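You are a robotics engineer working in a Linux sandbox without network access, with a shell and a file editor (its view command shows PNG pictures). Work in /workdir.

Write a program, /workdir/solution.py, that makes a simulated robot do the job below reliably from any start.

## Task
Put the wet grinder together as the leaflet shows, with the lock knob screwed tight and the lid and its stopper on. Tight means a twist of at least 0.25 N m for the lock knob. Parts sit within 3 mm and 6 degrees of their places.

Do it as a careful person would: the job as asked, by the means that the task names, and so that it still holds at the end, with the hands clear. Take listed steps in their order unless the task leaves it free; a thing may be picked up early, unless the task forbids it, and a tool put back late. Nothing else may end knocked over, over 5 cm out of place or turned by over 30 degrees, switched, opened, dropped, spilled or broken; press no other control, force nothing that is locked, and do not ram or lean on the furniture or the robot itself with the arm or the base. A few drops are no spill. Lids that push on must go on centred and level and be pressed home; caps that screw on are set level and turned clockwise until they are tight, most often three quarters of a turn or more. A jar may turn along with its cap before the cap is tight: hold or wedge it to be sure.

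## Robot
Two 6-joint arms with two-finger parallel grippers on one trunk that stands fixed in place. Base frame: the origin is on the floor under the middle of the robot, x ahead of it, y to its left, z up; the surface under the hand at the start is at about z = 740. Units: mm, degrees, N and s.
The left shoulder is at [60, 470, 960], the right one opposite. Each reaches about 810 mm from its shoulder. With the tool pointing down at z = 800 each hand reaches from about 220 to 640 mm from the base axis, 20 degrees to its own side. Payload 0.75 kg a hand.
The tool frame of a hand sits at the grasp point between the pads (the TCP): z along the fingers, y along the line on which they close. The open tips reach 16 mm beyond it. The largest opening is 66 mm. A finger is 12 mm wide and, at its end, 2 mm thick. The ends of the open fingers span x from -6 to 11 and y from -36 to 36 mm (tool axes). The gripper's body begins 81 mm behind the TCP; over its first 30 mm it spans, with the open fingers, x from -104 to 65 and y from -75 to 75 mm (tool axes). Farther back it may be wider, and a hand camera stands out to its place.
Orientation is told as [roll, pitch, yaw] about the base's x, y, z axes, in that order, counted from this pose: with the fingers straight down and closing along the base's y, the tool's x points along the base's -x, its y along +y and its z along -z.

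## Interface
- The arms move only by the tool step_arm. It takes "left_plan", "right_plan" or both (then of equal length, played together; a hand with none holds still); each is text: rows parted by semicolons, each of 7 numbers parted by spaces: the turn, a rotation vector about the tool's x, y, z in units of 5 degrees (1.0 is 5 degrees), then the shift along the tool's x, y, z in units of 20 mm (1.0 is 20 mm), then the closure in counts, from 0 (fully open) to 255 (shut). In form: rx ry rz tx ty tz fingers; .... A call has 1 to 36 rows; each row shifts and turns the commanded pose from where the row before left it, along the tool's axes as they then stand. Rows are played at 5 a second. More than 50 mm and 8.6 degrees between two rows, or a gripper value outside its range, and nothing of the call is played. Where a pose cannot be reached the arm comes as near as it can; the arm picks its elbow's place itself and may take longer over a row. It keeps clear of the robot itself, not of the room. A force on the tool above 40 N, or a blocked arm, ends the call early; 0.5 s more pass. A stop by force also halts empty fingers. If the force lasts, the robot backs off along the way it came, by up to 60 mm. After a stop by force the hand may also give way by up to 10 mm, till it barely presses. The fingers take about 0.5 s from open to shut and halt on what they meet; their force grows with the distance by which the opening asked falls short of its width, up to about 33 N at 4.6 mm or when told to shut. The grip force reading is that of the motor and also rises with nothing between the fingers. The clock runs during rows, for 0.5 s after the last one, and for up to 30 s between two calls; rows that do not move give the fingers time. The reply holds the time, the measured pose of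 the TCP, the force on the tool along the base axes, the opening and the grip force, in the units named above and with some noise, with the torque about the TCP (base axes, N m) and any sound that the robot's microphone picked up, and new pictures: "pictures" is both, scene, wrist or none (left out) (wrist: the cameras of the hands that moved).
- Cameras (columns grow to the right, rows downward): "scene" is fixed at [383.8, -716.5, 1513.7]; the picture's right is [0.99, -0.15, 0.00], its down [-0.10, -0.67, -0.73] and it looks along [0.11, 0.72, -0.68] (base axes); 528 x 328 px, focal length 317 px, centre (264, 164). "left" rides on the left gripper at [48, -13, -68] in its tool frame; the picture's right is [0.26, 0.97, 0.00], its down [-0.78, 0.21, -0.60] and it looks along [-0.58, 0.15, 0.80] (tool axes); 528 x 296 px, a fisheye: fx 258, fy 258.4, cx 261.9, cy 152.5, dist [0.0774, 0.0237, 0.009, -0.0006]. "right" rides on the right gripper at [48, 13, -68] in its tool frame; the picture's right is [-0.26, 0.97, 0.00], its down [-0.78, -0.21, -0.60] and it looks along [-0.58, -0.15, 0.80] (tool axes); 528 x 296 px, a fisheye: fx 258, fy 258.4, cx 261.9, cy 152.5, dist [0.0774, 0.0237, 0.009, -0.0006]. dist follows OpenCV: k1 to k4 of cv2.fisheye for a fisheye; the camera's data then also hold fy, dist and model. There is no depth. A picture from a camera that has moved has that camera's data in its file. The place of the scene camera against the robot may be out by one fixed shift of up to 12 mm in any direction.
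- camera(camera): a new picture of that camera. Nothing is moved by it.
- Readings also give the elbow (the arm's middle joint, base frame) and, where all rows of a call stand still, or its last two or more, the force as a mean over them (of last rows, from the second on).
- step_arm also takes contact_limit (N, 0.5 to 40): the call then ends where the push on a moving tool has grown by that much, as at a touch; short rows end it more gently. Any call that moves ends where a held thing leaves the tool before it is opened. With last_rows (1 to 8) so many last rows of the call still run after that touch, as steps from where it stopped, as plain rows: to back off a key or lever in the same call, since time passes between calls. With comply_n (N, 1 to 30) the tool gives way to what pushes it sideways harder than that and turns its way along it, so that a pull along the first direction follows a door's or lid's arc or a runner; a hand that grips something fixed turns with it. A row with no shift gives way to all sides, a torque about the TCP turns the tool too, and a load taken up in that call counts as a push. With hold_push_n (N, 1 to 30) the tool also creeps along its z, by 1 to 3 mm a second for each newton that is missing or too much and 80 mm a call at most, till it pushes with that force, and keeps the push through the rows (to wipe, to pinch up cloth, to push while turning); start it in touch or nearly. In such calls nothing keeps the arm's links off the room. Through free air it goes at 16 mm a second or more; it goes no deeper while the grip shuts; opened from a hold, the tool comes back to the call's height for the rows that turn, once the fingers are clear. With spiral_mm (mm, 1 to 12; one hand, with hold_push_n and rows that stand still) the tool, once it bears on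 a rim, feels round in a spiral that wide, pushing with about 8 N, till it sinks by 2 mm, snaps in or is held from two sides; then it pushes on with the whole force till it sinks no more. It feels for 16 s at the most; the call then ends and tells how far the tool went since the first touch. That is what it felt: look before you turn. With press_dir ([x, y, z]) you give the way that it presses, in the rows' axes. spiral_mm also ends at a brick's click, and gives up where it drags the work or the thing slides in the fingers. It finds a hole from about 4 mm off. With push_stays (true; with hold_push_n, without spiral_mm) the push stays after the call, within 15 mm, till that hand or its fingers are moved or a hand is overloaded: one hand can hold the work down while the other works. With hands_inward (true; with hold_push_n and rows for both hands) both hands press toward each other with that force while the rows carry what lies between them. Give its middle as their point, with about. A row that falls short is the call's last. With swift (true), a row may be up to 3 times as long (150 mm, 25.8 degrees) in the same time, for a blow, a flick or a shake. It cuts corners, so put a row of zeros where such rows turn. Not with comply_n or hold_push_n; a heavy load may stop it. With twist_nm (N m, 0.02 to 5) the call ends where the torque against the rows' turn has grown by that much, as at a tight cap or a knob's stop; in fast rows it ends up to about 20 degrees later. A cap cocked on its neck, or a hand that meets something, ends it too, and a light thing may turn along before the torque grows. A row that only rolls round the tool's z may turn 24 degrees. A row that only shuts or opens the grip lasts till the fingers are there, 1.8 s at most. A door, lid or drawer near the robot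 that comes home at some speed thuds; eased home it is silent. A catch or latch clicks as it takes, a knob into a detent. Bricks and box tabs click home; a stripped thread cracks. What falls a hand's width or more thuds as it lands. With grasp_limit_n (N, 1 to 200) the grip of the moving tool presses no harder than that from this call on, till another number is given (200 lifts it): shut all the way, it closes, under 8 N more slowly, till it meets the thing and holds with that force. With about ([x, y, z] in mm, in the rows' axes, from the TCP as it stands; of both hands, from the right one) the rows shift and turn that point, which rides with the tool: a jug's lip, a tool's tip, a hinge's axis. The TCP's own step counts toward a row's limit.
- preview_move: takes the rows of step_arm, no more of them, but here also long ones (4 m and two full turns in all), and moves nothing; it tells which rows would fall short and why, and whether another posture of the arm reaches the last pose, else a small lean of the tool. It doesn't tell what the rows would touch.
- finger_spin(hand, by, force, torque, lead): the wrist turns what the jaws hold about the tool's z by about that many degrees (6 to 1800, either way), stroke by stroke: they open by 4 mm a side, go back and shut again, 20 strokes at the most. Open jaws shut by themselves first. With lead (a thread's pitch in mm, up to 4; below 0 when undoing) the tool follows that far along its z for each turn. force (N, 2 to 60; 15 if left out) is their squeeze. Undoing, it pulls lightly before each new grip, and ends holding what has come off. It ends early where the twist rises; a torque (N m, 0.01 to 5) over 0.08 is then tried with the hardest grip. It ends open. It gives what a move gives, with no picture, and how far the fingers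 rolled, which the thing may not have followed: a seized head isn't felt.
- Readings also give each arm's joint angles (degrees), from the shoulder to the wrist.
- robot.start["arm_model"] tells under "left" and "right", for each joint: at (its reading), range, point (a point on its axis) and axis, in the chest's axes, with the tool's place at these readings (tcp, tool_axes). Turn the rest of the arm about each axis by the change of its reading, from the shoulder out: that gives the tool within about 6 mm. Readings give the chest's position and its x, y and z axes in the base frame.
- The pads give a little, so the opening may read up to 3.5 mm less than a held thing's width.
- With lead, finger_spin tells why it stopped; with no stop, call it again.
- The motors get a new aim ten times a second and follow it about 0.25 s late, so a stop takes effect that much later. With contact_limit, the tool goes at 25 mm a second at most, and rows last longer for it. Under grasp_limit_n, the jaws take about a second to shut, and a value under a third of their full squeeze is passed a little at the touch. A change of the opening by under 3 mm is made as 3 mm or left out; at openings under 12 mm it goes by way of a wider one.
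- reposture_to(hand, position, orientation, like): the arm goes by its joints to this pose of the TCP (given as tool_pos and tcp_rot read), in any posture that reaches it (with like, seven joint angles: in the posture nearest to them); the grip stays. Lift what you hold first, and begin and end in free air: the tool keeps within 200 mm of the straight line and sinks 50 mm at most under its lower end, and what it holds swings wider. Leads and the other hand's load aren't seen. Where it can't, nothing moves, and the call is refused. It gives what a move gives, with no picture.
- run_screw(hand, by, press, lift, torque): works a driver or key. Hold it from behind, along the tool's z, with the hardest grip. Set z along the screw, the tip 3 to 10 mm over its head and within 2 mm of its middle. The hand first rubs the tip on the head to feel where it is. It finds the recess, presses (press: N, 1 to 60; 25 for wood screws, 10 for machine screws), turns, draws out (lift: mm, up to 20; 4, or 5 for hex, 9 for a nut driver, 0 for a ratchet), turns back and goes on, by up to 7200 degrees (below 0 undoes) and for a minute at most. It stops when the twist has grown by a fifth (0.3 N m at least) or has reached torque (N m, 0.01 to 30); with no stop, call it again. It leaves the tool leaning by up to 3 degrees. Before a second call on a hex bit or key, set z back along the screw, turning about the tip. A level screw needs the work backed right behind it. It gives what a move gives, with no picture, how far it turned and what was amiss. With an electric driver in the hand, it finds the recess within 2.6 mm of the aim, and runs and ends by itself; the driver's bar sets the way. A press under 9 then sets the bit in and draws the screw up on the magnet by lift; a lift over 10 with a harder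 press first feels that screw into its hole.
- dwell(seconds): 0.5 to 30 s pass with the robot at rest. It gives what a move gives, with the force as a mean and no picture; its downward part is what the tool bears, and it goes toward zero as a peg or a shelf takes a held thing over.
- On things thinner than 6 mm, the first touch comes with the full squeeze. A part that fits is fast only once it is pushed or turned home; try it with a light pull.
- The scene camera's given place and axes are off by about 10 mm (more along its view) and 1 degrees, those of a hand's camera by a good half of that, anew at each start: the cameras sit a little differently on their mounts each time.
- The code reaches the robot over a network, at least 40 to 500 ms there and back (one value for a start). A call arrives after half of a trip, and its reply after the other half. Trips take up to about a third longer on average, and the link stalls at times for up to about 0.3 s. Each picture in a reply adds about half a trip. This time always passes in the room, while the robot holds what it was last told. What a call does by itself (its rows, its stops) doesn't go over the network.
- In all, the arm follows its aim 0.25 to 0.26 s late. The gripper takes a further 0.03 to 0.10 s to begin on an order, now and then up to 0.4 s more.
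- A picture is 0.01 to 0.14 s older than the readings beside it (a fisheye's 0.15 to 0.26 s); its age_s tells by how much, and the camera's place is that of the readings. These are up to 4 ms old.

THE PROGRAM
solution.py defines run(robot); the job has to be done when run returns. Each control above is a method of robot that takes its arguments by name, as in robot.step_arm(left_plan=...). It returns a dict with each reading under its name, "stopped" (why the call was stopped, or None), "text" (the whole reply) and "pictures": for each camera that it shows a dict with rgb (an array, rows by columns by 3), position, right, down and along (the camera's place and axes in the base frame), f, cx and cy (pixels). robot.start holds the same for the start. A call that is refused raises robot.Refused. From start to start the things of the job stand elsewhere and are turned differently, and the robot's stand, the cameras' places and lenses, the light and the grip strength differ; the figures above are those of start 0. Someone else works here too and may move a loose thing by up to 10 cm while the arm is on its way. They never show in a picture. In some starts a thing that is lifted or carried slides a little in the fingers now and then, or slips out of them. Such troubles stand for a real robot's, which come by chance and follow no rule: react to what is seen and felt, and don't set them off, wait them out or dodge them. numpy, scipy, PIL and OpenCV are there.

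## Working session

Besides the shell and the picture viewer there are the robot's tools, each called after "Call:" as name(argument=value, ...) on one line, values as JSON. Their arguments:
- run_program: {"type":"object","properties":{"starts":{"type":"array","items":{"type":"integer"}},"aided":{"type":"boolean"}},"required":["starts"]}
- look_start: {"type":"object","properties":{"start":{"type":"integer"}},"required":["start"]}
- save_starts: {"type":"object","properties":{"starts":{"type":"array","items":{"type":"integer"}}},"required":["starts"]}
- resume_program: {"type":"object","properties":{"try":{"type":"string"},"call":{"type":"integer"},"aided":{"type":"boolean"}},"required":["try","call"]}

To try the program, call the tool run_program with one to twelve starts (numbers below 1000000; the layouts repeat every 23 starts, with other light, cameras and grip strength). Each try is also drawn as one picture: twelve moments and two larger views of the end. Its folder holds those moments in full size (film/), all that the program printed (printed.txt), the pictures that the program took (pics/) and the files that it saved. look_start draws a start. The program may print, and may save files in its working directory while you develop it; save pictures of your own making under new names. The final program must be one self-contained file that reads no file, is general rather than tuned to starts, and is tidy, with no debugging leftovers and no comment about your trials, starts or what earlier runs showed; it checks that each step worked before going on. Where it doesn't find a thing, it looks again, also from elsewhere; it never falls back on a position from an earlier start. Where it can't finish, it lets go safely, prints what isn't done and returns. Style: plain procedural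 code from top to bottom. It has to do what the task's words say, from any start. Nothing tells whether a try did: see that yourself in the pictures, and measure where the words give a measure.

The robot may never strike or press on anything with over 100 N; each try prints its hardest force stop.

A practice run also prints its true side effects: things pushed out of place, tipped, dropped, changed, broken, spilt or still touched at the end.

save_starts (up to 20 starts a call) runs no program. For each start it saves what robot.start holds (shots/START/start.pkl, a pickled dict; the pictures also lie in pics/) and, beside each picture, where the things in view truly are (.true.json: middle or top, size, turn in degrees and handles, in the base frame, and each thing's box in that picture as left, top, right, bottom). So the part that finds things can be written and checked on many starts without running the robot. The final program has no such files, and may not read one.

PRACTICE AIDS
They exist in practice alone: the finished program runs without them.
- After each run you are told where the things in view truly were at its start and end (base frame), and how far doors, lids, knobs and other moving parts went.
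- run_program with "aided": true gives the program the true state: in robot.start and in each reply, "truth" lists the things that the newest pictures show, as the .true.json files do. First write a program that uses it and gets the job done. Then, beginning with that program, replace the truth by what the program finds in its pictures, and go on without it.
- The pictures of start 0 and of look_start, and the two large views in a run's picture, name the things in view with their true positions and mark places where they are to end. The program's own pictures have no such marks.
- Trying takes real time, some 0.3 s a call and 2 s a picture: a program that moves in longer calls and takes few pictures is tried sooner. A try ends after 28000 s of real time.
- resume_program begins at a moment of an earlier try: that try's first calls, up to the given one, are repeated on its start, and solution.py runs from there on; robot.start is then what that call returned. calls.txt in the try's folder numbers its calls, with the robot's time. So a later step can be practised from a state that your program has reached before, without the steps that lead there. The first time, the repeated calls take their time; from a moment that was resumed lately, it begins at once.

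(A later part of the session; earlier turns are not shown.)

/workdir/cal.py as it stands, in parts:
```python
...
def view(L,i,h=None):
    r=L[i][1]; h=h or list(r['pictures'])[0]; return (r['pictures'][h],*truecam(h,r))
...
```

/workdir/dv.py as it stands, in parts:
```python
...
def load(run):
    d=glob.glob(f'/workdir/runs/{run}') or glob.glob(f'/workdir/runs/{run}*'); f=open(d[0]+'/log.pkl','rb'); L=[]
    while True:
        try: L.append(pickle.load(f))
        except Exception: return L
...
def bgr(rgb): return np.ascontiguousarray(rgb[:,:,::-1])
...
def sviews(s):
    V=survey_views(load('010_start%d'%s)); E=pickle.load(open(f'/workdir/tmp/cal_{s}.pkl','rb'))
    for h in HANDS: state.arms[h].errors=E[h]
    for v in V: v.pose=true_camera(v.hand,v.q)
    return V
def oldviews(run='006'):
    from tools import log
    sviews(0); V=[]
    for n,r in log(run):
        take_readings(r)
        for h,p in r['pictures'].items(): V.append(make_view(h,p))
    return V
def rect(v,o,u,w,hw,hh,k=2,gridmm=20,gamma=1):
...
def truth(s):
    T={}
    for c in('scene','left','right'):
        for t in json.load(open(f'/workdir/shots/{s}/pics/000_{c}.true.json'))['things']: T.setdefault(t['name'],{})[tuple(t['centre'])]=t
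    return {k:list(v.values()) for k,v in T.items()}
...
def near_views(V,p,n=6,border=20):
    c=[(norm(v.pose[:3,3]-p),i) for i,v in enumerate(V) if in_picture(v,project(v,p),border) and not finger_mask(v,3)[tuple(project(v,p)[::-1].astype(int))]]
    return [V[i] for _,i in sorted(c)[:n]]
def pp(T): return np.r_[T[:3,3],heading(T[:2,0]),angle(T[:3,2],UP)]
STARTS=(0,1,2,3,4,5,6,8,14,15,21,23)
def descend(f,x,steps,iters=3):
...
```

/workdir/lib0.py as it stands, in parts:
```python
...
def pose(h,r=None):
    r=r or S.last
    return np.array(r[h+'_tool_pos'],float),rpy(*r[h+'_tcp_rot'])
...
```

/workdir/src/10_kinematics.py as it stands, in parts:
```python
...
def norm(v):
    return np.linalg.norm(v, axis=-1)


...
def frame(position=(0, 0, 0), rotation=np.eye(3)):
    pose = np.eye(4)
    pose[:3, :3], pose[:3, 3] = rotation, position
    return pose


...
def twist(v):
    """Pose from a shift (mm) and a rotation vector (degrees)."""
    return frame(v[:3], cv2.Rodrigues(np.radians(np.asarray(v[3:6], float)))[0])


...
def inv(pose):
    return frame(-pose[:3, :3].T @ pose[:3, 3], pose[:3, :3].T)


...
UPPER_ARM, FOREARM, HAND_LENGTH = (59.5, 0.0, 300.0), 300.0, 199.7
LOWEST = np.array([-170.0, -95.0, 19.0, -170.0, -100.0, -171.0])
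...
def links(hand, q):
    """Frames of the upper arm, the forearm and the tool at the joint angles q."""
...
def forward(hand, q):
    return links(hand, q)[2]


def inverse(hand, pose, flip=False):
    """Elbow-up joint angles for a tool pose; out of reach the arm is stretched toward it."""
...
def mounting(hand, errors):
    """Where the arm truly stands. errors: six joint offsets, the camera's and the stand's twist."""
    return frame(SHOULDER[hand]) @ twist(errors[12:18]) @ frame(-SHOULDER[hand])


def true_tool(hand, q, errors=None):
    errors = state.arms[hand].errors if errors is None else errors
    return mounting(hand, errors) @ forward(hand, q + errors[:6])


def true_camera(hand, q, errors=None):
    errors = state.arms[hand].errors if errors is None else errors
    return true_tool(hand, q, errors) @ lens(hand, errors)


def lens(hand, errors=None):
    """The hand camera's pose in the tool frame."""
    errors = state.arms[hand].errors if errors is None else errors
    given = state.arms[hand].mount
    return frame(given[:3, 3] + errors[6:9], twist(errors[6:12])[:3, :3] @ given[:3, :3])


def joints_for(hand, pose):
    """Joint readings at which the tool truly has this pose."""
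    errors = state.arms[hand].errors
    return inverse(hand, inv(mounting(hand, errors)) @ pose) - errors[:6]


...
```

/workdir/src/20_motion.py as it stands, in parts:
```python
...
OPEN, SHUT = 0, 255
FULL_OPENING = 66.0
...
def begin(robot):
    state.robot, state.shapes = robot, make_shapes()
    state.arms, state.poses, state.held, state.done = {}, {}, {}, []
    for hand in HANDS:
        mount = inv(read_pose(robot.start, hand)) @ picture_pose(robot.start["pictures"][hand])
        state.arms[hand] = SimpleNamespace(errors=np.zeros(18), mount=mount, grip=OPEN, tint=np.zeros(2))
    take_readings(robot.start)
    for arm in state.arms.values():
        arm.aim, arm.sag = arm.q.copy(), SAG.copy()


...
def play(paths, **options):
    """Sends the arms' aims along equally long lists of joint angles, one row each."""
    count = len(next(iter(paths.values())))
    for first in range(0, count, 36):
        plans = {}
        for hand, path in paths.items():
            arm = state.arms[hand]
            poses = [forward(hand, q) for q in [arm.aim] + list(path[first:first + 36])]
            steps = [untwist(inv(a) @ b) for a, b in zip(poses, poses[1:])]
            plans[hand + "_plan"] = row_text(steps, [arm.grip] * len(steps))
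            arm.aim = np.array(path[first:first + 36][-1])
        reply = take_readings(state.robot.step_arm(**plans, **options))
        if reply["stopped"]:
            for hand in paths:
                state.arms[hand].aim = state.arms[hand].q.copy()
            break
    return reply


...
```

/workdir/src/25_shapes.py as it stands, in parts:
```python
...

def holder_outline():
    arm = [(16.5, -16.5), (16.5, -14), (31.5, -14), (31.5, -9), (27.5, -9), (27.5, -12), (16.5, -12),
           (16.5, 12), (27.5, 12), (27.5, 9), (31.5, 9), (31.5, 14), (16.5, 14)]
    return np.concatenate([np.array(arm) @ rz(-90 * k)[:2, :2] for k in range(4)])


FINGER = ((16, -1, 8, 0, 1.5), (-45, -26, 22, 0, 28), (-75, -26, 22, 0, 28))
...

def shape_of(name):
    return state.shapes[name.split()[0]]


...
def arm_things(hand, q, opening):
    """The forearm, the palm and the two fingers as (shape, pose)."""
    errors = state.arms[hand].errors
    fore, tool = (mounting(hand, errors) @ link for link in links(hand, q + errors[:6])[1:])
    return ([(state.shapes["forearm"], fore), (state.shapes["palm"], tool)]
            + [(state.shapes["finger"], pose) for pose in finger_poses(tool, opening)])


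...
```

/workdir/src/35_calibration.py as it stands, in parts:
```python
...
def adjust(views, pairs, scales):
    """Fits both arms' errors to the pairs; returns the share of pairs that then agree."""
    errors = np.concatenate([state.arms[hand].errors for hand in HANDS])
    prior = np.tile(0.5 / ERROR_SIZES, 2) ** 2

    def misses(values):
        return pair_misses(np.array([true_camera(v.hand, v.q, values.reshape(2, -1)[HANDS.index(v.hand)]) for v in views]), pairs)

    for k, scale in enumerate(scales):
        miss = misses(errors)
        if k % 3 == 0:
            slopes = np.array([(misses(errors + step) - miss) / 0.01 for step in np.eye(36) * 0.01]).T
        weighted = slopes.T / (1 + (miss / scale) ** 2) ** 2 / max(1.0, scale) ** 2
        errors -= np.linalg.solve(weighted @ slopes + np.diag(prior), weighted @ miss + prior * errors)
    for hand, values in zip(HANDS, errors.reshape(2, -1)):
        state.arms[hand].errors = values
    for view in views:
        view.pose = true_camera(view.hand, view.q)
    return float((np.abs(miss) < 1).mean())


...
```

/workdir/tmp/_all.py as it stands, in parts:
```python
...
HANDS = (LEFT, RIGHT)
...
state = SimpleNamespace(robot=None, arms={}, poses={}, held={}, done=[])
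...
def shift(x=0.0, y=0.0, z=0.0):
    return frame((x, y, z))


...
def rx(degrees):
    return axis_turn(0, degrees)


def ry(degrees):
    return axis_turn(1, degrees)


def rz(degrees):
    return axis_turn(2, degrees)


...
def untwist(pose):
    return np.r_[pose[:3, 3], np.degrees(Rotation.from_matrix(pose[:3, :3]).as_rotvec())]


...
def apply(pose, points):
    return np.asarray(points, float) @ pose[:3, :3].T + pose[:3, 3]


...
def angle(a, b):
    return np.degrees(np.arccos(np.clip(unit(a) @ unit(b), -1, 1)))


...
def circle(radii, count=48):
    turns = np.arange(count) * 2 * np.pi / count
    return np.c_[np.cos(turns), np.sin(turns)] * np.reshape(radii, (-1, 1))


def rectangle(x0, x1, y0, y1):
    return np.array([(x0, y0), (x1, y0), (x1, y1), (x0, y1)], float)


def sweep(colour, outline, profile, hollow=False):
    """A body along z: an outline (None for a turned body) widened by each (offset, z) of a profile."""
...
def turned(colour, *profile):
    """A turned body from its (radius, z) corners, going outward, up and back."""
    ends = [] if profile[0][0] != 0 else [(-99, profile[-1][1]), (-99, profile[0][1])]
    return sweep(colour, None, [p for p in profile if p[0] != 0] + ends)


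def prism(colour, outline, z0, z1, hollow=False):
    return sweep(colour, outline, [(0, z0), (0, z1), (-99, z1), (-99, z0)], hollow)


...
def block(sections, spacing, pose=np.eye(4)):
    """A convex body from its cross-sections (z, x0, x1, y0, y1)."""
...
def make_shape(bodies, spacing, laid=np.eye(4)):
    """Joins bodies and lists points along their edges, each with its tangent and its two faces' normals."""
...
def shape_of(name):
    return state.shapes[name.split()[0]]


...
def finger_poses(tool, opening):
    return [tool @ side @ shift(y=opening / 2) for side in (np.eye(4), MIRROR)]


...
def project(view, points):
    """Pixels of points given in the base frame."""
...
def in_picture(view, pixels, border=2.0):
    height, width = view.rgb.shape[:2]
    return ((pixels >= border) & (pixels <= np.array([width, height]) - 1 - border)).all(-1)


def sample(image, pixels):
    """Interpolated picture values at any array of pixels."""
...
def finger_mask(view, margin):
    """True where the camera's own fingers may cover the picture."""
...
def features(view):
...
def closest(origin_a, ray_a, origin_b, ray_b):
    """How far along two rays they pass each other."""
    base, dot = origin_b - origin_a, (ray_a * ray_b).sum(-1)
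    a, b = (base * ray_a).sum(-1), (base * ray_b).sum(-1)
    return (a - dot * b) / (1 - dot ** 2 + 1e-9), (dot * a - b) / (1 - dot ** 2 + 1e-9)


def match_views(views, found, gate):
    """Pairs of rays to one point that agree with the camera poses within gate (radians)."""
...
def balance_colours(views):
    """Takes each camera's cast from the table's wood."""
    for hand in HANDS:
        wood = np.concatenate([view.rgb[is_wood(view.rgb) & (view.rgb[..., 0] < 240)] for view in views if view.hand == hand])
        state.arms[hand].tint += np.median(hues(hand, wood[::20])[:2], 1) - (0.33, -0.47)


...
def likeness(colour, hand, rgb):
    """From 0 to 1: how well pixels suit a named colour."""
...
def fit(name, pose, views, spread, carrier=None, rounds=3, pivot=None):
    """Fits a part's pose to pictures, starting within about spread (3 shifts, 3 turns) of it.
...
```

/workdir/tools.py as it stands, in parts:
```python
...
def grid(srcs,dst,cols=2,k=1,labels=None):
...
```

View /workdir/tmp/a.png

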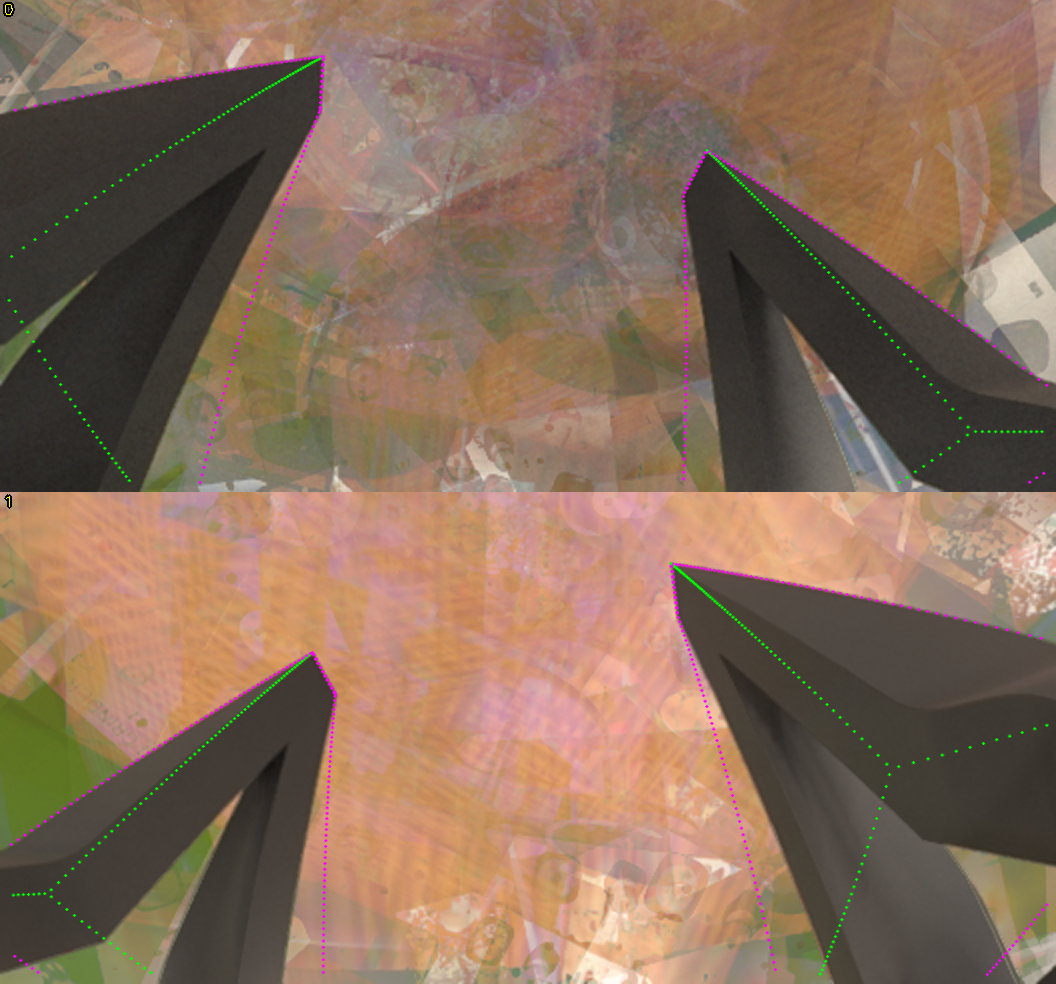

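```bash
cd /workdir; cat > /tmp/a.py <<'E'
exec(open('/workdir/dv.py').read())
D=[]
for s in STARTS:
  S=sviews(s)
  for h in HANDS:
    W=[v for v in S if v.hand==h]; v=W[0]; v.rgb=np.percentile([w.rgb for w in W],70,axis=0).astype(np.uint8); D.append((v,state.arms))
def f(x,show=False):
    state.shapes['jaws']=make_shape([block(((16,x[0],x[1],x[6],x[2]),(-36,x[3],x[4],x[7],x[5])),99,p) for p in finger_poses(np.eye(4),66)],1)
    T=[];Q=[]
    for v,a in D:
        state.arms=a; C,q=fit('jaws',np.eye(4),[v],(2,2,2,.3,.3,1),v.hand,2,(0,0,0)); T.append(untwist(C));Q.append(q)
    T=np.array(T)
    if show: print(np.round(Q,2)); print(T.mean(0),T.std(0))
    return np.mean(Q)-.01*np.sum((T.mean(0)/[1,1,1,.3,.3,.5])**2)
x=descend(f,(-1.25,8.6,0.5,-13,23,18,0,0),(1,1,1,2,2,2,.5,1),2); x=descend(f,x,(.5,.5,.5,1,1,1,.3,.5),3); f(x,1)
E
time OMP_NUM_THREADS=1 python3 /tmp/a.py &
cat > /tmp/b.py <<'E'
exec(open('/workdir/dv.py').read())
V=oldviews(); S=sviews(0); balance_colours(S)
P=pickle.load(open('tmp/P0.pkl','rb')); state.poses=P
turns = np.arange(48) * np.pi / 24
def opt(n,build,x,steps,W,spread=(1,1,.3,.3,.3,1),it=3):
    def f(x):
        state.shapes[n.split()[0]]=build(x); T,q=fit(n,P[n],W,spread,rounds=1); f.T=T; return q
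    print(n); x=descend(f,x,steps,it); f(x); P[n]=f.T; print(pp(f.T)); return x
def nv(n,k=12,ex=()): return near_views([v for i,v in enumerate(V) if i not in ex]+S,apply(P[n],shape_of(n).middle),k)
P['base'][2,3]=740
opt('base',lambda x:make_shape([sweep("red", circle(100/(abs(np.cos(turns))**x[0]+abs(np.sin(turns))**x[0])**(1/x[0])), [(x[1]-2,x[2]),(x[1],x[2]+5),(x[3],x[4]),(x[5],x[6]),(x[7],x[8]),(-99,x[8]),(-99,x[2])]),turned("any",(0,130),(x[9],130),(x[9],x[10]),(0,x[10]))],8),(4,24,6,19,110,12,126,0,132,78,139),(.3,1,2,2,4,2,2,3,2,.5,.5),[S[i] for i in (0,1,3,10,13,15,16,17,19,20,21,22,23)]+[V[i] for i in (10,12,47,48,50)],it=4)
P['drum'][2,3]=748
opt('drum',lambda x:make_shape([turned("any",(9,0),(x[0],0),(x[0],90),(x[1],x[9]),(x[1]-1,95),(x[2],95),(x[3],x[4]),(x[5],x[4]),(x[5],x[6]),(x[7],x[6]),(x[8],x[6]-2))],6),(102,106.5,102,99,16,13,69,11,9,92),1,nv('drum'))
P['lid'][2,3]=748
opt('lid',lambda x:make_shape([turned("red",(102,0),(x[0],0),(x[0],x[1]),(102,x[1])),turned("clear",(102,9),(104,9),(103,45),(90,58),(23,x[4]+2),(23,x[4]),(89,56),(101,44)),turned("red",(x[2],x[4]),(x[3],x[4]),(x[3],x[5]),(x[2],x[5]))],6),(108,10,19.5,24,68,88),1,nv('lid'))
opt('knob',lambda x:make_shape([prism("black",circle(x[0]+x[1]*np.cos(np.arange(42)*np.pi/3)+x[5]*np.cos(np.arange(42)*2*np.pi/3),42),x[2],x[4]),turned("black",(4,0),(x[3],0),(x[3],x[2]+1),(4,x[2]+1))],2),(18.2,1.3,10,11,24,0),(.5,.3,1,1,.5,.2),nv('knob'),(1,1,.3,.3,.3,10))
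P['stopper'][2,3]=748
opt('stopper',lambda x:make_shape([turned("red",(0,0),(18,0),(19,x[0]),(x[1],x[0]),(x[1],x[2]),(x[3],x[4]),(x[3],x[5]),(0,x[5]))],3),(10,24,14,9,15,30),(1,.5,1,.5,1,.5),nv('stopper'))
P['plate'][2,3]=748
opt('plate',lambda x:make_shape([turned("cream",(x[0],0),(x[1],0),(x[1],x[2]),(x[3],x[4]),(x[3],x[5]),(x[0],x[5]))],3),(4.5,31,5,14,6,16),(.3,.5,1,.5,1,.5),nv('plate',12,range(34,60)))
opt('ring',lambda x:make_shape([turned("orange",(x[0],0),(x[1],0),(x[1],x[2]),(x[0],x[2]))],2),(4.5,12,12),.3,nv('ring'))
opt('roller 1',lambda x:make_shape([turned("stone",(0,-x[0]),(34-x[1],-x[0]),(x[2],x[1]-x[0]),(x[2],x[0]-x[1]),(34-x[1],x[0]),(0,x[0])),turned("any",(0,24),(x[3],24),(x[3],x[4]),(x[5],x[4]),(x[5],x[6]),(0,x[6])),turned("cream",(0,-x[8]),(x[7],-x[8]),(x[7],-24),(0,-24))],3,ry(-90)),(25,3,34,4.75,34,8.75,42,11,25.6),.5,nv('roller 1'))
opt('wiper 1',lambda x:make_shape([prism("teal",[(x[0],x[1]),(x[2],x[1]),(x[2],0),(x[3]-x[4],0),(x[3],x[4]),(x[3],x[5]-x[4]),(x[3]-x[4],x[5]),(x[0],x[5])],-x[6],x[6]),prism("teal",rectangle(0,x[0],x[1],x[5]),-x[7],x[7])],3,rx(-90)),(8,19,16,78,6,74,2.5,9),.5,nv('wiper 1'))
opt('post',lambda x:make_shape([turned("any",(0,139),(x[0],139),(x[0],x[1]),(x[2],x[1]+1),(x[2],x[3]),(0,x[3])),prism("any",rectangle(-x[4],x[4],-x[5],x[5]),x[1]-1,x[6])],2),(7.5,212,3.9,269,6.2,4.1,228),(.3,1,.3,.5,.3,.3,1),[V[i] for i in range(44,50)]+[S[20],S[22],S[23]])
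pickle.dump(P,open('tmp/P0.pkl','wb'))
E
time OMP_NUM_THREADS=1 python3 /tmp/b.py | grep -v '^[01] '; wait
```

```text
start 0.23411664113991817
0 0.3672 [-0.25 10.6   0.5  -9.   23.   18.    0.    0.  ]
1 0.3977 [  0.25  10.6    0.   -10.    23.    17.     0.     0.  ]
start 0.3976957150103671
0 0.3977 [  0.25  10.6    0.   -10.    23.    17.     0.     0.  ]
1 0.3998 [  0.25  10.6    0.   -10.    23.    17.     0.    -0.25]
2 0.4096 [ 0.38 10.47  0.   -9.75 22.75 17.75  0.   -0.38]
[0.45 0.48 0.5  0.42 0.47 0.43 0.45 0.43 0.46 0.47 0.48 0.49 0.45 0.49 0.5  0.42 0.45 0.42 0.45 0.46 0.46 0.46 0.46 0.46]
[-2.06  0.75 -0.02  0.05  0.09 -0.06] [0.92 0.73 0.45 0.16 0.19 0.46]
base
start 0.3977519581408076
2 0.5721 [  4.97  23.25   8.    21.   109.    12.   126.5    2.25 130.5   78.   138.  ]
3 0.5784 [  4.97  23.25   8.    21.5  108.    12.   126.5    2.25 130.5   78.   138.  ]
[498.38  90.14 739.95 -75.58   0.11]
drum
start 0.470771329223422
2 0.6612 [104.   107.   102.5   94.    17.25  13.    74.5   12.     8.    94.  ]
[384.92 425.34 749.42  -0.27   0.04]
lid
start 0.39980775771248117
2 0.4302 [108.    10.    19.5   24.25  69.5   88.  ]
[640.26 501.53 748.61   0.19   0.69]
knob
start 0.3278242354681351
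2 0.4196 [17.2   0.1   7.25  9.75 24.    0.1 ]
[ 642.75 -355.71  740.02   -5.53    0.18]
stopper
start 0.5516370090850774
2 0.5948 [11.   24.   13.5   9.   14.75 28.75]
[ 506.76 -301.39  747.99   -0.11    2.11]
plate
start 0.45001567729156583
2 0.556 [ 4.2  30.75  3.25 14.    4.75 15.12]
[ 574.06 -193.93  748.84    0.12    0.5 ]
ring
start 0.7209041936759483
2 0.7441 [ 4.2  11.93 11.55]
[ 735.49 -296.72  740.76   -0.05    0.09]
roller 1
start 0.45942633631953067
2 0.5515 [25.    3.   33.62  5.   34.5   8.62 41.25 11.   26.6 ]
[ 416.21 -142.36  782.3    90.45    0.06]
wiper 1
start 0.560623098561694
2 0.6249 [ 7.62 22.   16.12 78.25  6.12 74.25  2.5   8.62]
[ 389.44 -326.34  747.42  -89.41    0.28]
post
start 0.5715581229974818
2 0.5936 [  7.35 212.5    3.75 269.12   6.28   3.95 228.25]
[499.21  89.66 739.79 -75.14   0.54]
real	1m12.813s
user	1m11.883s
sys	0m0.279s

real	1m26.906s
user	2m37.242s
sys	0m1.571s
```

```bash
cd /workdir; cat > /tmp/a.py <<'E'
exec(open('/workdir/dv.py').read())
V=oldviews()
ims=[rect(V[i],(642.6,-355.7,762),(1,0,0),(0,1,0),26,26,7,10,.6) for i in (37,38,40,39)]
ims+=[rect(V[i],(677.57,-160.9,802.8),(0,1,0),(-1,0,0),36,36,5,10,2) for i in (3,4,2,5)]
grid(ims,'tmp/a.png',4,1)
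E
python3 /tmp/a.py
```

```text
(no output)
```

View /workdir/tmp/a.png

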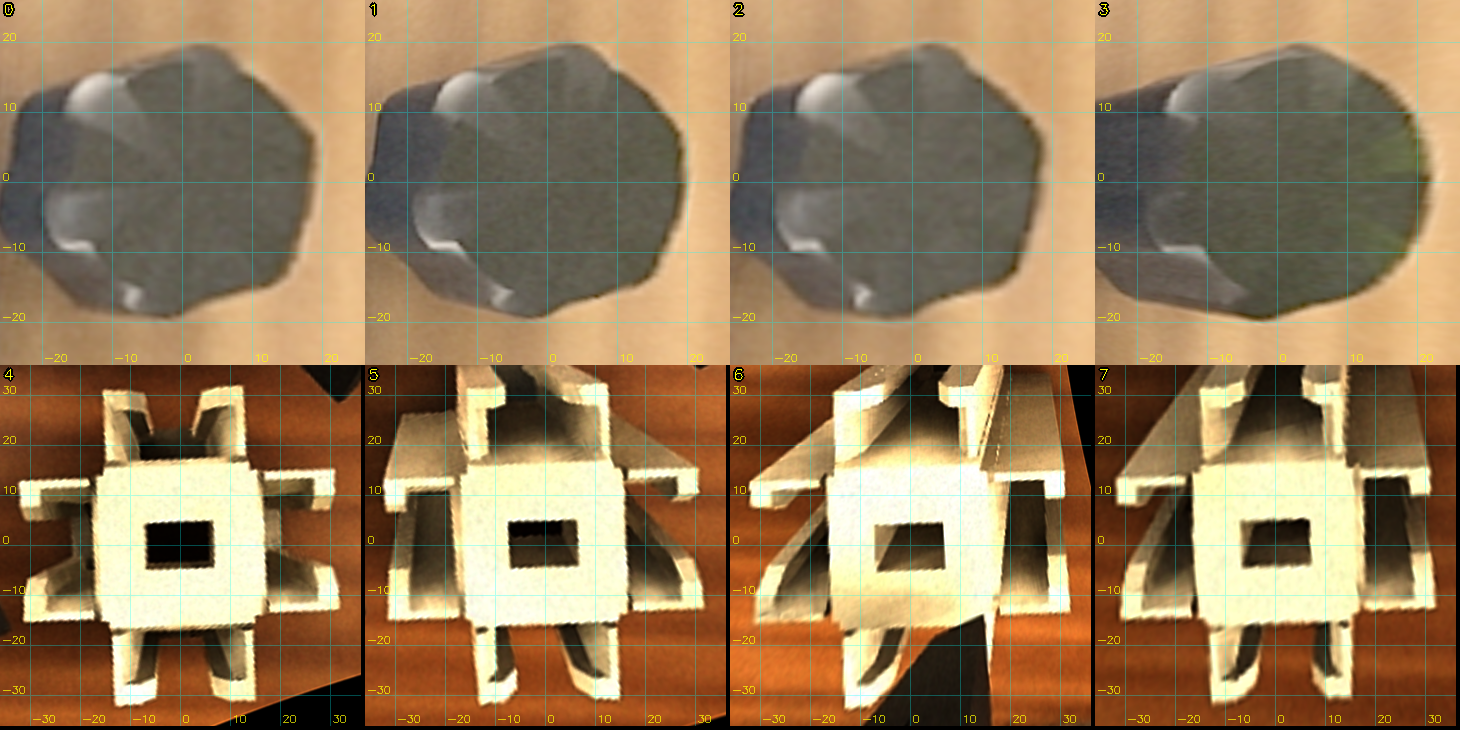

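```bash
cd /workdir; cat > /tmp/b.py <<'E'
exec(open('/workdir/dv.py').read())
V=oldviews(); S=sviews(0); balance_colours(S)
P=pickle.load(open('tmp/P0.pkl','rb')); state.poses=P
def opt(n,build,x,steps,W,spread=(1,1,.3,.3,.3,1),it=3):
    def f(x):
        state.shapes[n.split()[0]]=build(x); T,q=fit(n,P[n],W,spread,rounds=1); f.T=T; return q
    print(n); x=descend(f,x,steps,it); f(x); P[n]=f.T; print(pp(f.T)); return x
def nv(n,k=12,ex=()): return near_views([v for i,v in enumerate(V) if i not in ex]+S,apply(P[n],shape_of(n).middle),k)
P['knob']=shift(642.6,-355.7,740)@rz(79)
a=np.arange(48)*np.pi/4
opt('knob',lambda x:make_shape([prism("black",circle(x[0]+x[1]*np.cos(a)+x[5]*np.cos(2*a),48),x[2],x[4]),turned("black",(4,0),(x[3],0),(x[3],x[2]+1),(4,x[2]+1)),turned("black",(0,x[4]-1),(x[6],x[4]-1),(x[6],x[7]),(0,x[7]))],2),(18,1.2,8,10,22,0.2,16,24),(.5,.3,1,1,.5,.2,.5,.5),nv('knob'),(1,1,.3,.3,.3,3))
def holder(x):
    c,w,wi,o,li,g,ch,top,ctop,hx,hy,fl=x
    arm=[(c,-c),(c,-w),(o,-w),(o,-ch),(li,-ch),(li,-wi),(c,-wi),(c,wi),(li,wi),(li,ch),(o,ch),(o,w),(c,w)]
    out=np.concatenate([np.array(arm)@rz(-90*k)[:2,:2] for k in range(4)])
    lips=[prism("cream",rectangle(li,o,y0,y1)@rz(90*k)[:2,:2],0,ctop-fl) for k in range(4) for y0,y1 in ((-wi,-g),(g,wi))]
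    return make_shape([prism('cream',out,0,ctop),prism('cream',rectangle(-c,c,-c,c),ctop-2,top)]+lips+[prism('any',rectangle(-hx,hx,-hy,hy),45,top+.01,True)],3)
P['holder'][2,3]=740.3
opt('holder',holder,(16.5,14,12,31.5,27.5,5.5,9,62,61,6.8,4.5,3.5),.5,nv('holder',8))
pickle.dump(P,open('tmp/P0.pkl','wb'))
E
time OMP_NUM_THREADS=1 python3 /tmp/b.py
```

```text
knob
start 0.43277814378765417
0 0.4921 [18.5  1.2  9.  10.  22.   0.2 17.  24. ]
1 0.5118 [18.5   1.05  9.5  10.   22.25  0.1  17.   24.  ]
2 0.512 [18.5   1.05  9.5  10.   22.25  0.15 17.   24.  ]
[ 642.52 -355.69  740.3    77.9     0.08]
holder
start 0.38801184976043146
0 0.4361 [16.  14.  12.  31.5 27.5  6.   8.  61.  61.   6.8  4.5  3. ]
1 0.4508 [16.25 14.25 12.25 31.5  27.5   6.    8.25 61.25 61.25  6.8   4.5   3.  ]
2 0.4538 [16.25 14.25 12.12 31.5  27.5   6.    8.12 61.5  61.25  6.8   4.5   3.  ]
[ 677.6  -160.9   741.28   92.17    0.09]
real	0m31.154s
user	0m30.796s
sys	0m0.348s
```

```bash
cd /workdir; python3 - <<'E'
p='/workdir/src/25_shapes.py'; s=open(p).read()
a=s.index('def holder_outline'); b=s.index('def shape_of')
s=s[:a]+'''FINGER = ((16, -2, 8.5, 0, 1.5), (-45, -24, 24, 0, 25), (-75, -28, 24, 0, 28))
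FINGER_OUTLINE = ((16, -1.7, 8.4, 0, 0.1), (-36, -11.8, 20.7, -0.3, 17.8))
PALM = (((-75, -30, 8, -77, 77), (-97, -30, 8, -77, 77)), ((-97, -40, 25, -40, 40), (-215, -40, 40, -40, 40)),
        ((-95, -120, -30, -30, 30), (-137, -120, -30, -30, 30)), ((-62, 30, 66, -32, 32), (-100, 8, 66, -32, 32)))


def make_shapes():
    """The robot's hand and the grinder's parts. A part's origin is under its middle; a roller's is its stone's middle."""
    turns = np.arange(48) * np.pi / 24
    squircle = circle(100 / (np.abs(np.cos(turns)) ** 5 + np.abs(np.sin(turns)) ** 5) ** 0.2)
    channel = np.array([(16.3, -16.3), (16.3, -14.2), (31.5, -14.2), (31.5, -8.2), (27.5, -8.2), (27.5, -12.1), (16.3, -12.1),
                        (16.3, 12.1), (27.5, 12.1), (27.5, 8.2), (31.5, 8.2), (31.5, 14.2), (16.3, 14.2)])
    quarters = [rz(-90 * k)[:2, :2] for k in range(4)]
    lips = [prism("cream", rectangle(27.5, 31.5, *ys) @ turn, 0, 58.7) for turn in quarters for ys in ((-12, -6), (6, 12))]
    blade = [(7.6, 22), (16, 22), (16, 0), (72, 0), (78, 6), (78, 68), (72, 74), (7.6, 74)]
    shapes = {
        "finger": make_shape([block(FINGER, 6)], 4),
        "jaws": make_shape([block(FINGER_OUTLINE, 99, pose) for pose in finger_poses(np.eye(4), FULL_OPENING)], 1),
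        "palm": make_shape([block(sections, 16) for sections in PALM], 10),
        "forearm": make_shape([block(((-30, -45, 45, -45, 45), (FOREARM + 20, -40, 40, -40, 40)), 40)], 25),
        "base": make_shape([sweep("red", squircle, [(21, 8), (23.3, 13), (21.5, 108), (12, 126.5), (2, 130.5), (-99, 130.5), (-99, 8)]),
                            turned("any", (0, 130), (78, 130), (78, 138), (0, 138))], 8),
        "post": make_shape([turned("any", (0, 138), (7.4, 138), (7.4, 212.5), (3.8, 213), (3.8, 269), (0, 269)),
                            prism("any", rectangle(-6.25, 6.25, -4, 4), 211, 228.3)], 2),
        "drum": make_shape([turned("any", (8.5, 0), (104, 0), (104, 90), (107, 94), (106, 95.5), (102.5, 95.5), (102, 17.3), (94, 17.4),
                                   (13, 17.3), (13, 74.5), (8.5, 74.5))], 6),
        "holder": make_shape([prism("cream", np.concatenate([channel @ turn for turn in quarters]), 0, 62)] + lips
                             + [prism("any", rectangle(-6.8, 6.8, -4.5, 4.5), 45, 62.01, hollow=True)], 3),
        "roller": make_shape([turned("stone", (0, -25), (31, -25), (33.7, -22), (33.7, 22), (31, 25), (0, 25)),
                              turned("any", (0, 24), (5, 24), (5, 34.5), (8.6, 34.5), (8.6, 41.3), (0, 41.3)),
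                              turned("cream", (0, -26.5), (11, -26.5), (11, -24), (0, -24))], 3, ry(-90)),
        "wiper": make_shape([prism("teal", blade, -2.5, 2.5), prism("teal", rectangle(0, 7.6, 22, 74), -8.7, 8.7)], 3, rx(-90)),
        "plate": make_shape([turned("cream", (4.3, 0), (30.8, 0), (30.8, 4), (14, 5.5), (14, 16), (4.3, 16))], 3),
        "ring": make_shape([turned("orange", (4.3, 0), (11.9, 0), (11.9, 12), (4.3, 12))], 2),
        "knob": make_shape([prism("black", circle(18.5 + 1.05 * np.cos(6 * turns) + 0.15 * np.cos(12 * turns)), 9.5, 22.3),
                            turned("black", (4, 0), (10, 0), (10, 11), (17, 21), (17, 24), (4, 24))], 2),
        "lid": make_shape([turned("red", (102, 0), (108, 0), (108, 10), (102, 10)),
                           turned("clear", (102, 9), (104, 9), (103, 45), (90, 58), (23, 71.5), (23, 69.5), (89, 56), (101, 44)),
                           turned("red", (19.5, 69.5), (24.2, 69.5), (24.2, 88), (19.5, 88))], 6),
        "stopper": make_shape([turned("red", (0, 0), (18, 0), (19, 11), (24, 11), (24, 13.5), (9, 15), (9, 29), (0, 29))], 3),
    }
    shapes["jaws"].sharp[:] = False
    return shapes


'''+s[b:]
open(p,'w').write(s)
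p='/workdir/src/10_kinematics.py'; s=open(p).read()
s=s.replace('''def true_tool(hand, q, errors=None):
    errors = state.arms[hand].errors if errors is None else errors
    return mounting(hand, errors) @ forward(hand, q + errors[:6])


def true_camera(hand, q, errors=None):
    errors = state.arms[hand].errors if errors is None else errors
    return true_tool(hand, q, errors) @ lens(hand, errors)


def lens(hand, errors=None):
    """The hand camera's pose in the tool frame."""
    errors = state.arms[hand].errors if errors is None else errors
    given = state.arms[hand].mount
    return frame(given[:3, 3] + errors[6:9], twist(errors[6:12])[:3, :3] @ given[:3, :3])


def joints_for(hand, pose):
    """Joint readings at which the tool truly has this pose."""
    errors = state.arms[hand].errors
    return inverse(hand, inv(mounting(hand, errors)) @ pose) - errors[:6]
''','''def true_tool(hand, q):
    arm = state.arms[hand]
    return arm.stand @ forward(hand, q + arm.errors[:6]) @ arm.jaws


def true_camera(hand, q, errors=None):
    errors, given = state.arms[hand].errors if errors is None else errors, state.arms[hand].mount
    seat = frame(given[:3, 3] + errors[6:9], twist(errors[6:12])[:3, :3] @ given[:3, :3])
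    return mounting(hand, errors) @ forward(hand, q + errors[:6]) @ seat


def lens(hand):
    """The hand camera's pose in the tool frame."""
    return inv(true_tool(hand, LOWEST)) @ true_camera(hand, LOWEST)


def joints_for(hand, pose):
    """Joint readings at which the tool truly has this pose."""
    arm = state.arms[hand]
    return inverse(hand, inv(arm.stand) @ pose @ inv(arm.jaws)) - arm.errors[:6]
''')
open(p,'w').write(s)
p='/workdir/src/20_motion.py'; s=open(p).read()
s=s.replace("SimpleNamespace(errors=np.zeros(18), mount=mount, grip=OPEN, tint=np.zeros(2))","SimpleNamespace(errors=np.zeros(18), stand=np.eye(4), jaws=np.eye(4), mount=mount,\n                                           grip=OPEN, tint=np.zeros(2))")
open(p,'w').write(s)
p='/workdir/src/25_shapes.py'; s=open(p).read()
s=s.replace('''    errors = state.arms[hand].errors
    fore, tool = (mounting(hand, errors) @ link for link in links(hand, q + errors[:6])[1:])
''','''    arm = state.arms[hand]
    fore, tool = (arm.stand @ link for link in links(hand, q + arm.errors[:6])[1:])
    tool = tool @ arm.jaws
''')
open(p,'w').write(s)
p='/workdir/src/35_calibration.py'; s=open(p).read()
s=s.replace("        state.arms[hand].errors = values\n","        state.arms[hand].errors, state.arms[hand].stand = values, mounting(hand, values)\n")
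s=s.rstrip()+'''


def find_jaws(views):
    """Measures where the open fingers truly are; they are what stays the same in all of a camera's pictures."""
    for hand in HANDS:
        own = [view for view in views if view.hand == hand]
        blank = SimpleNamespace(**vars(own[0]))
        blank.rgb = np.percentile([view.rgb for view in own], 70, axis=0).astype(np.uint8)
        jaws, share = fit("jaws", np.eye(4), [blank], (1.5, 1.5, 1, 0.2, 0.2, 0.6), hand, pivot=(0, 0, 0))
        if share > 0.45:
            state.arms[hand].jaws = state.arms[hand].jaws @ jaws
        print("jaws", untwist(jaws), share)


'''
open(p,'w').write(s)
p='/workdir/dv.py'; s=open(p).read()
s=s.replace("state.arms[h].errors=E[h]\n","state.arms[h].errors=E[h]; state.arms[h].stand=mounting(h,E[h])\n    balance_colours(V)\n")
open(p,'w').write(s)
E
cat > /tmp/a.py <<'E'
exec(open('/workdir/dv.py').read())
ims=[]
for s in STARTS:
    V=sviews(s); print(s,[a.tint for a in state.arms.values()]); find_jaws(V)
    x,y=np.meshgrid(np.arange(150.,950,4),np.arange(-700.,750,4),indexing='ij'); G=np.stack([x,y,x*0+744],-1)
    acc=np.zeros(x.shape+(3,)); 
    for v in V:
        p=project(v,G); ok=in_picture(v,p)&(sample(finger_mask(v,4).astype(np.float32),p)<.1)&(norm(G-v.pose[:3,3])<3*(v.pose[2,3]-740))
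        c=sample(cv2.GaussianBlur(v.rgb,(0,0),1),p)
        acc[...,0]+=ok*likeness('mat',v.hand,c); acc[...,2]+=ok*likeness('wood',v.hand,c); acc[...,1]+=ok
    im=np.clip(acc*50,0,255); im[...,1]=np.clip((acc[...,1]-acc[...,0]-acc[...,2])*20,0,255); ims.append(im.astype(np.uint8)[::-1,::-1])
grid(ims,'tmp/a.png',4,1,labels=STARTS)
E
time python3 /tmp/a.py
```

```text
0 [array([-0.  ,  0.08]), array([-0.01,  0.05])]
jaws [ 0.68  0.56  0.23 -0.1   0.17  0.21] 0.5006981888315871
jaws [ 0.08  2.19  0.66 -0.01  0.18 -0.26] 0.550652461349422
1 [array([-0.01,  0.09]), array([0.  , 0.05])]
jaws [-0.14 -0.36 -0.75 -0.09  0.15  0.42] 0.5963566945241898
jaws [ 0.02 -0.9   0.02  0.1   0.11 -0.2 ] 0.4542301653925655
2 [array([-0.01,  0.09]), array([-0.03,  0.08])]
jaws [ 0.05  0.49 -0.11 -0.02  0.05  0.02] 0.5607508401334503
jaws [-0.5   0.55  0.09  0.16 -0.09 -0.87] 0.5108100863038952
3 [array([-0.01,  0.05]), array([-0.05,  0.03])]
jaws [ 0.61  0.83 -0.18 -0.13 -0.12  0.64] 0.553451139851483
jaws [-0.37  1.8   0.19  0.1   0.01 -0.22] 0.4988554122401232
4 [array([-0.06,  0.1 ]), array([-0.06,  0.09])]
jaws [ 0.39  0.38 -0.15 -0.05 -0.07  0.18] 0.5420012290270235
jaws [-2.18  1.39  0.23  0.12  0.13 -0.19] 0.5292257275860079
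5 [array([-0.09,  0.14]), array([-0.03,  0.1 ])]
jaws [-0.7   0.48 -0.16 -0.1   0.27  0.64] 0.5336710216865931
jaws [-1.43  0.56  0.37  0.02  0.21 -0.01] 0.5462607927743695
6 [array([-0.01,  0.06]), array([-0.02,  0.02])]
jaws [ 1.14  0.68 -0.12 -0.08 -0.04  0.65] 0.5259364838174816
jaws [ 1.41  1.95  0.18  0.04  0.11 -0.24] 0.6083104397237271
8 [array([-0.01,  0.09]), array([-0.04,  0.04])]
jaws [-0.96  0.27 -0.12 -0.15  0.25  0.84] 0.5377541437079089
jaws [-1.04 -0.08  0.58  0.11  0.14 -0.37] 0.4713237896128929
14 [array([-0.03,  0.05]), array([-0.06,  0.06])]
jaws [ 0.32  0.6  -0.48 -0.03  0.06 -0.12] 0.522460529756355
jaws [-0.87  1.32  0.39  0.14 -0.1  -0.48] 0.5077022925286965
15 [array([-0.03,  0.07]), array([-0.05,  0.08])]
jaws [ 1.07  0.33 -0.81 -0.01  0.04  0.24] 0.5300748608793201
jaws [ 1.49  1.27  0.35  0.11 -0.08 -0.46] 0.5648432284380166
21 [array([-0.02,  0.06]), array([-0.05,  0.06])]
jaws [ 0.52  0.78 -0.57  0.    0.03 -0.21] 0.5476693825111231
jaws [-1.1   1.02  0.04  0.12 -0.04 -0.44] 0.5217716227657412
23 [array([-0.06,  0.06]), array([-0.08,  0.08])]
jaws [ 0.19  0.55 -0.25  0.04  0.04 -0.48] 0.5529249862320795
jaws [ 0.19  1.84  0.24  0.09 -0.09 -0.66] 0.54432730668001
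real	0m9.535s
user	0m11.926s
sys	0m0.140s
```

View /workdir/tmp/a.png

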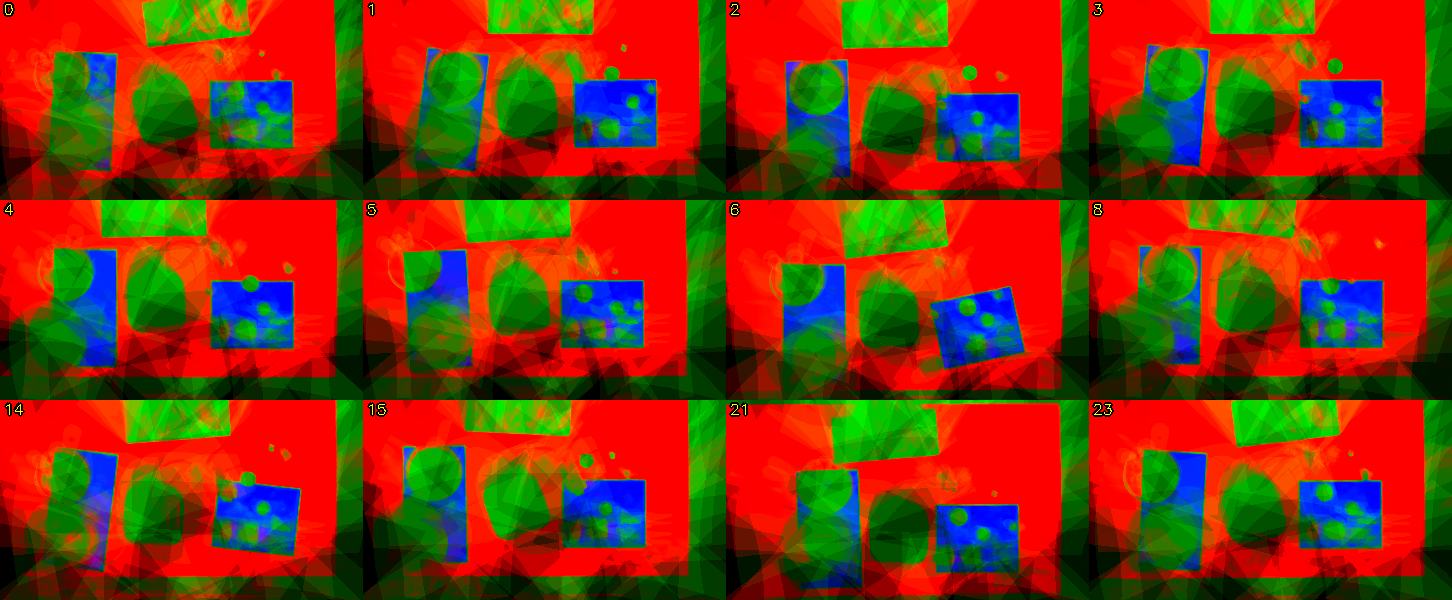

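```bash
cd /workdir; cat > /tmp/a.py <<'E'
exec(open('/workdir/dv.py').read())
ims=[]
for s in STARTS:
    V=sviews(s)
    x,y=np.meshgrid(np.arange(150.,950,2),np.arange(-700.,750,2),indexing='ij'); G=np.stack([x,y,x*0+748],-1)
    acc=np.zeros(x.shape)
    for v in V:
        p=project(v,G); ok=in_picture(v,p)&(sample(finger_mask(v,4).astype(np.float32),p)<.1)&(norm(G-v.pose[:3,3])<3*(v.pose[2,3]-740))
        acc+=ok*likeness('mat',v.hand,sample(v.rgb,p))
    m=(acc>1.5).astype(np.uint8); m=cv2.morphologyEx(m,cv2.MORPH_OPEN,np.ones((3,3)))
    print(s,[np.round(np.r_[r[0],r[1],r[2]],0) for r in [cv2.minAreaRect(np.c_[x[k],y[k]].astype(np.float32)) for k in ((m>0)&(y>100),(m>0)&(y<100))]])
V=sviews(0)
grid([bgr(V[i].rgb) for i in (6,8,9,1)]+[cv2.imread('start0/pics/000_scene.png')[:296]],'tmp/a.png',3,1)
for s in (0,): print({k:[(t['centre'],t['size'],t['yaw']) for t in v] for k,v in truth(s).items() if k not in ()})
# leaflet plane from SIFT triangulation
for s in (0,1,6):
    V=sviews(s); F=[features(v) for v in V]; pr=match_views(V,F,0.006); X=[]
    for p in pr:
        a,b=V[int(p[0])].pose,V[int(p[1])].pose; ra,rb=a[:3,:3]@p[2:5],b[:3,:3]@p[5:8]
        if angle(ra,rb)>12: X.append(a[:3,3]+ra*closest(a[:3,3],ra,b[:3,3],rb)[0])
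    X=np.array(X); X=X[(X[:,0]>700)&(X[:,2]>760)&(X[:,2]<1020)&(X[:,0]<1000)]
    for _ in range(4):
        c=np.linalg.lstsq(np.c_[X[:,1],X[:,2]-740,X[:,0]*0+1],X[:,0],rcond=None)[0]; r=np.c_[X[:,1],X[:,2]-740,X[:,0]*0+1]@c-X[:,0]; X=X[abs(r)<3*np.median(abs(r))+1]
    print(s,c,X.min(0),X.max(0))
E
time python3 /tmp/a.py
```

```text
0 [array([500., 353., 134., 464.,  90.]), array([ 489., -259.,  259.,  323.,    1.])]
1 [array([509., 396., 246., 460.,  83.]), array([ 493., -261.,  326.,  262.,   90.])]
2 [array([470., 382., 461., 246.,   1.]), array([ 438., -261.,  264.,  322.,    0.])]
3 [array([524., 411., 244., 460.,  85.]), array([ 492., -259.,  326.,  264.,   90.])]
4 [array([513., 391., 458., 210.,   0.]), array([ 486., -261.,  326.,  264.,   90.])]
5 [array([508., 448., 460., 246.,   3.]), array([ 491., -210.,  324.,  262.,   90.])]
6 [array([535., 396., 244., 300.,  90.]), array([ 436., -258.,  266.,  326.,   12.])]
8 [array([526., 427., 244., 459.,  89.]), array([ 490., -263.,  322.,  264.,   90.])]
14 [array([504., 385., 162., 462.,  84.]), array([ 476., -278.,  326.,  264.,   84.])]
15 [array([527., 460., 459., 246.,   1.]), array([ 492., -218.,  324.,  264.,   90.])]
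21 [array([430., 338., 461., 246.,   2.]), array([ 394., -258.,  262.,  326.,    1.])]
23 [array([506., 417., 246., 460.,  86.]), array([ 490., -259.,  267.,  324.,    1.])]
{'grinder base': [([500.0, 86.0, 875.0], [248.0, 252.0, 270.0], -76.0)], 'grinder drum': [([390.0, 421.0, 795.0], [213.0, 213.0, 95.0], 86.0)], 'roller holder': [([680.0, -166.0, 771.0], [63.0, 63.0, 62.0], 92.0)], 'stone roller': [([419.0, -137.0, 782.0], [67.0, 68.0, 68.0], -90.0), ([419.0, -242.0, 782.0], [67.0, 68.0, 68.0], -90.0)], 'batter wiper': [([390.0, -368.0, 785.0], [78.0, 18.0, 74.0], -90.0), ([450.0, -368.0, 785.0], [78.0, 18.0, 74.0], -90.0)], 'pressure plate': [([576.0, -198.0, 756.0], [62.0, 62.0, 16.0], 180.0)], 'buffer ring': [([736.0, -302.0, 746.0], [24.0, 23.0, 12.0], -155.0)], 'grinder lid': [([645.0, 496.0, 792.0], [216.0, 216.0, 88.0], 73.0)], 'lid stopper': [([508.0, -305.0, 763.0], [48.0, 48.0, 30.0], 90.0)], 'lock knob': [([643.0, -360.0, 752.0], [38.0, 38.0, 24.0], 77.0)], 'draining board': [([490.0, -260.0, 751.0], [330.0, 270.0, 22.0], -90.0)]}
0 [ -0.13   0.58 770.66] [ 770.36 -250.72  760.35] [ 945.47  231.72 1003.01]
1 [  0.01   0.57 809.48] [ 820.38 -420.42  760.16] [ 961.31  324.89 1007.91]
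6 [ -0.13   0.58 740.11] [ 721.   -308.53  760.14] [ 871.88  286.89 1002.47]
real	0m24.218s
user	0m25.332s
sys	0m0.991s
```

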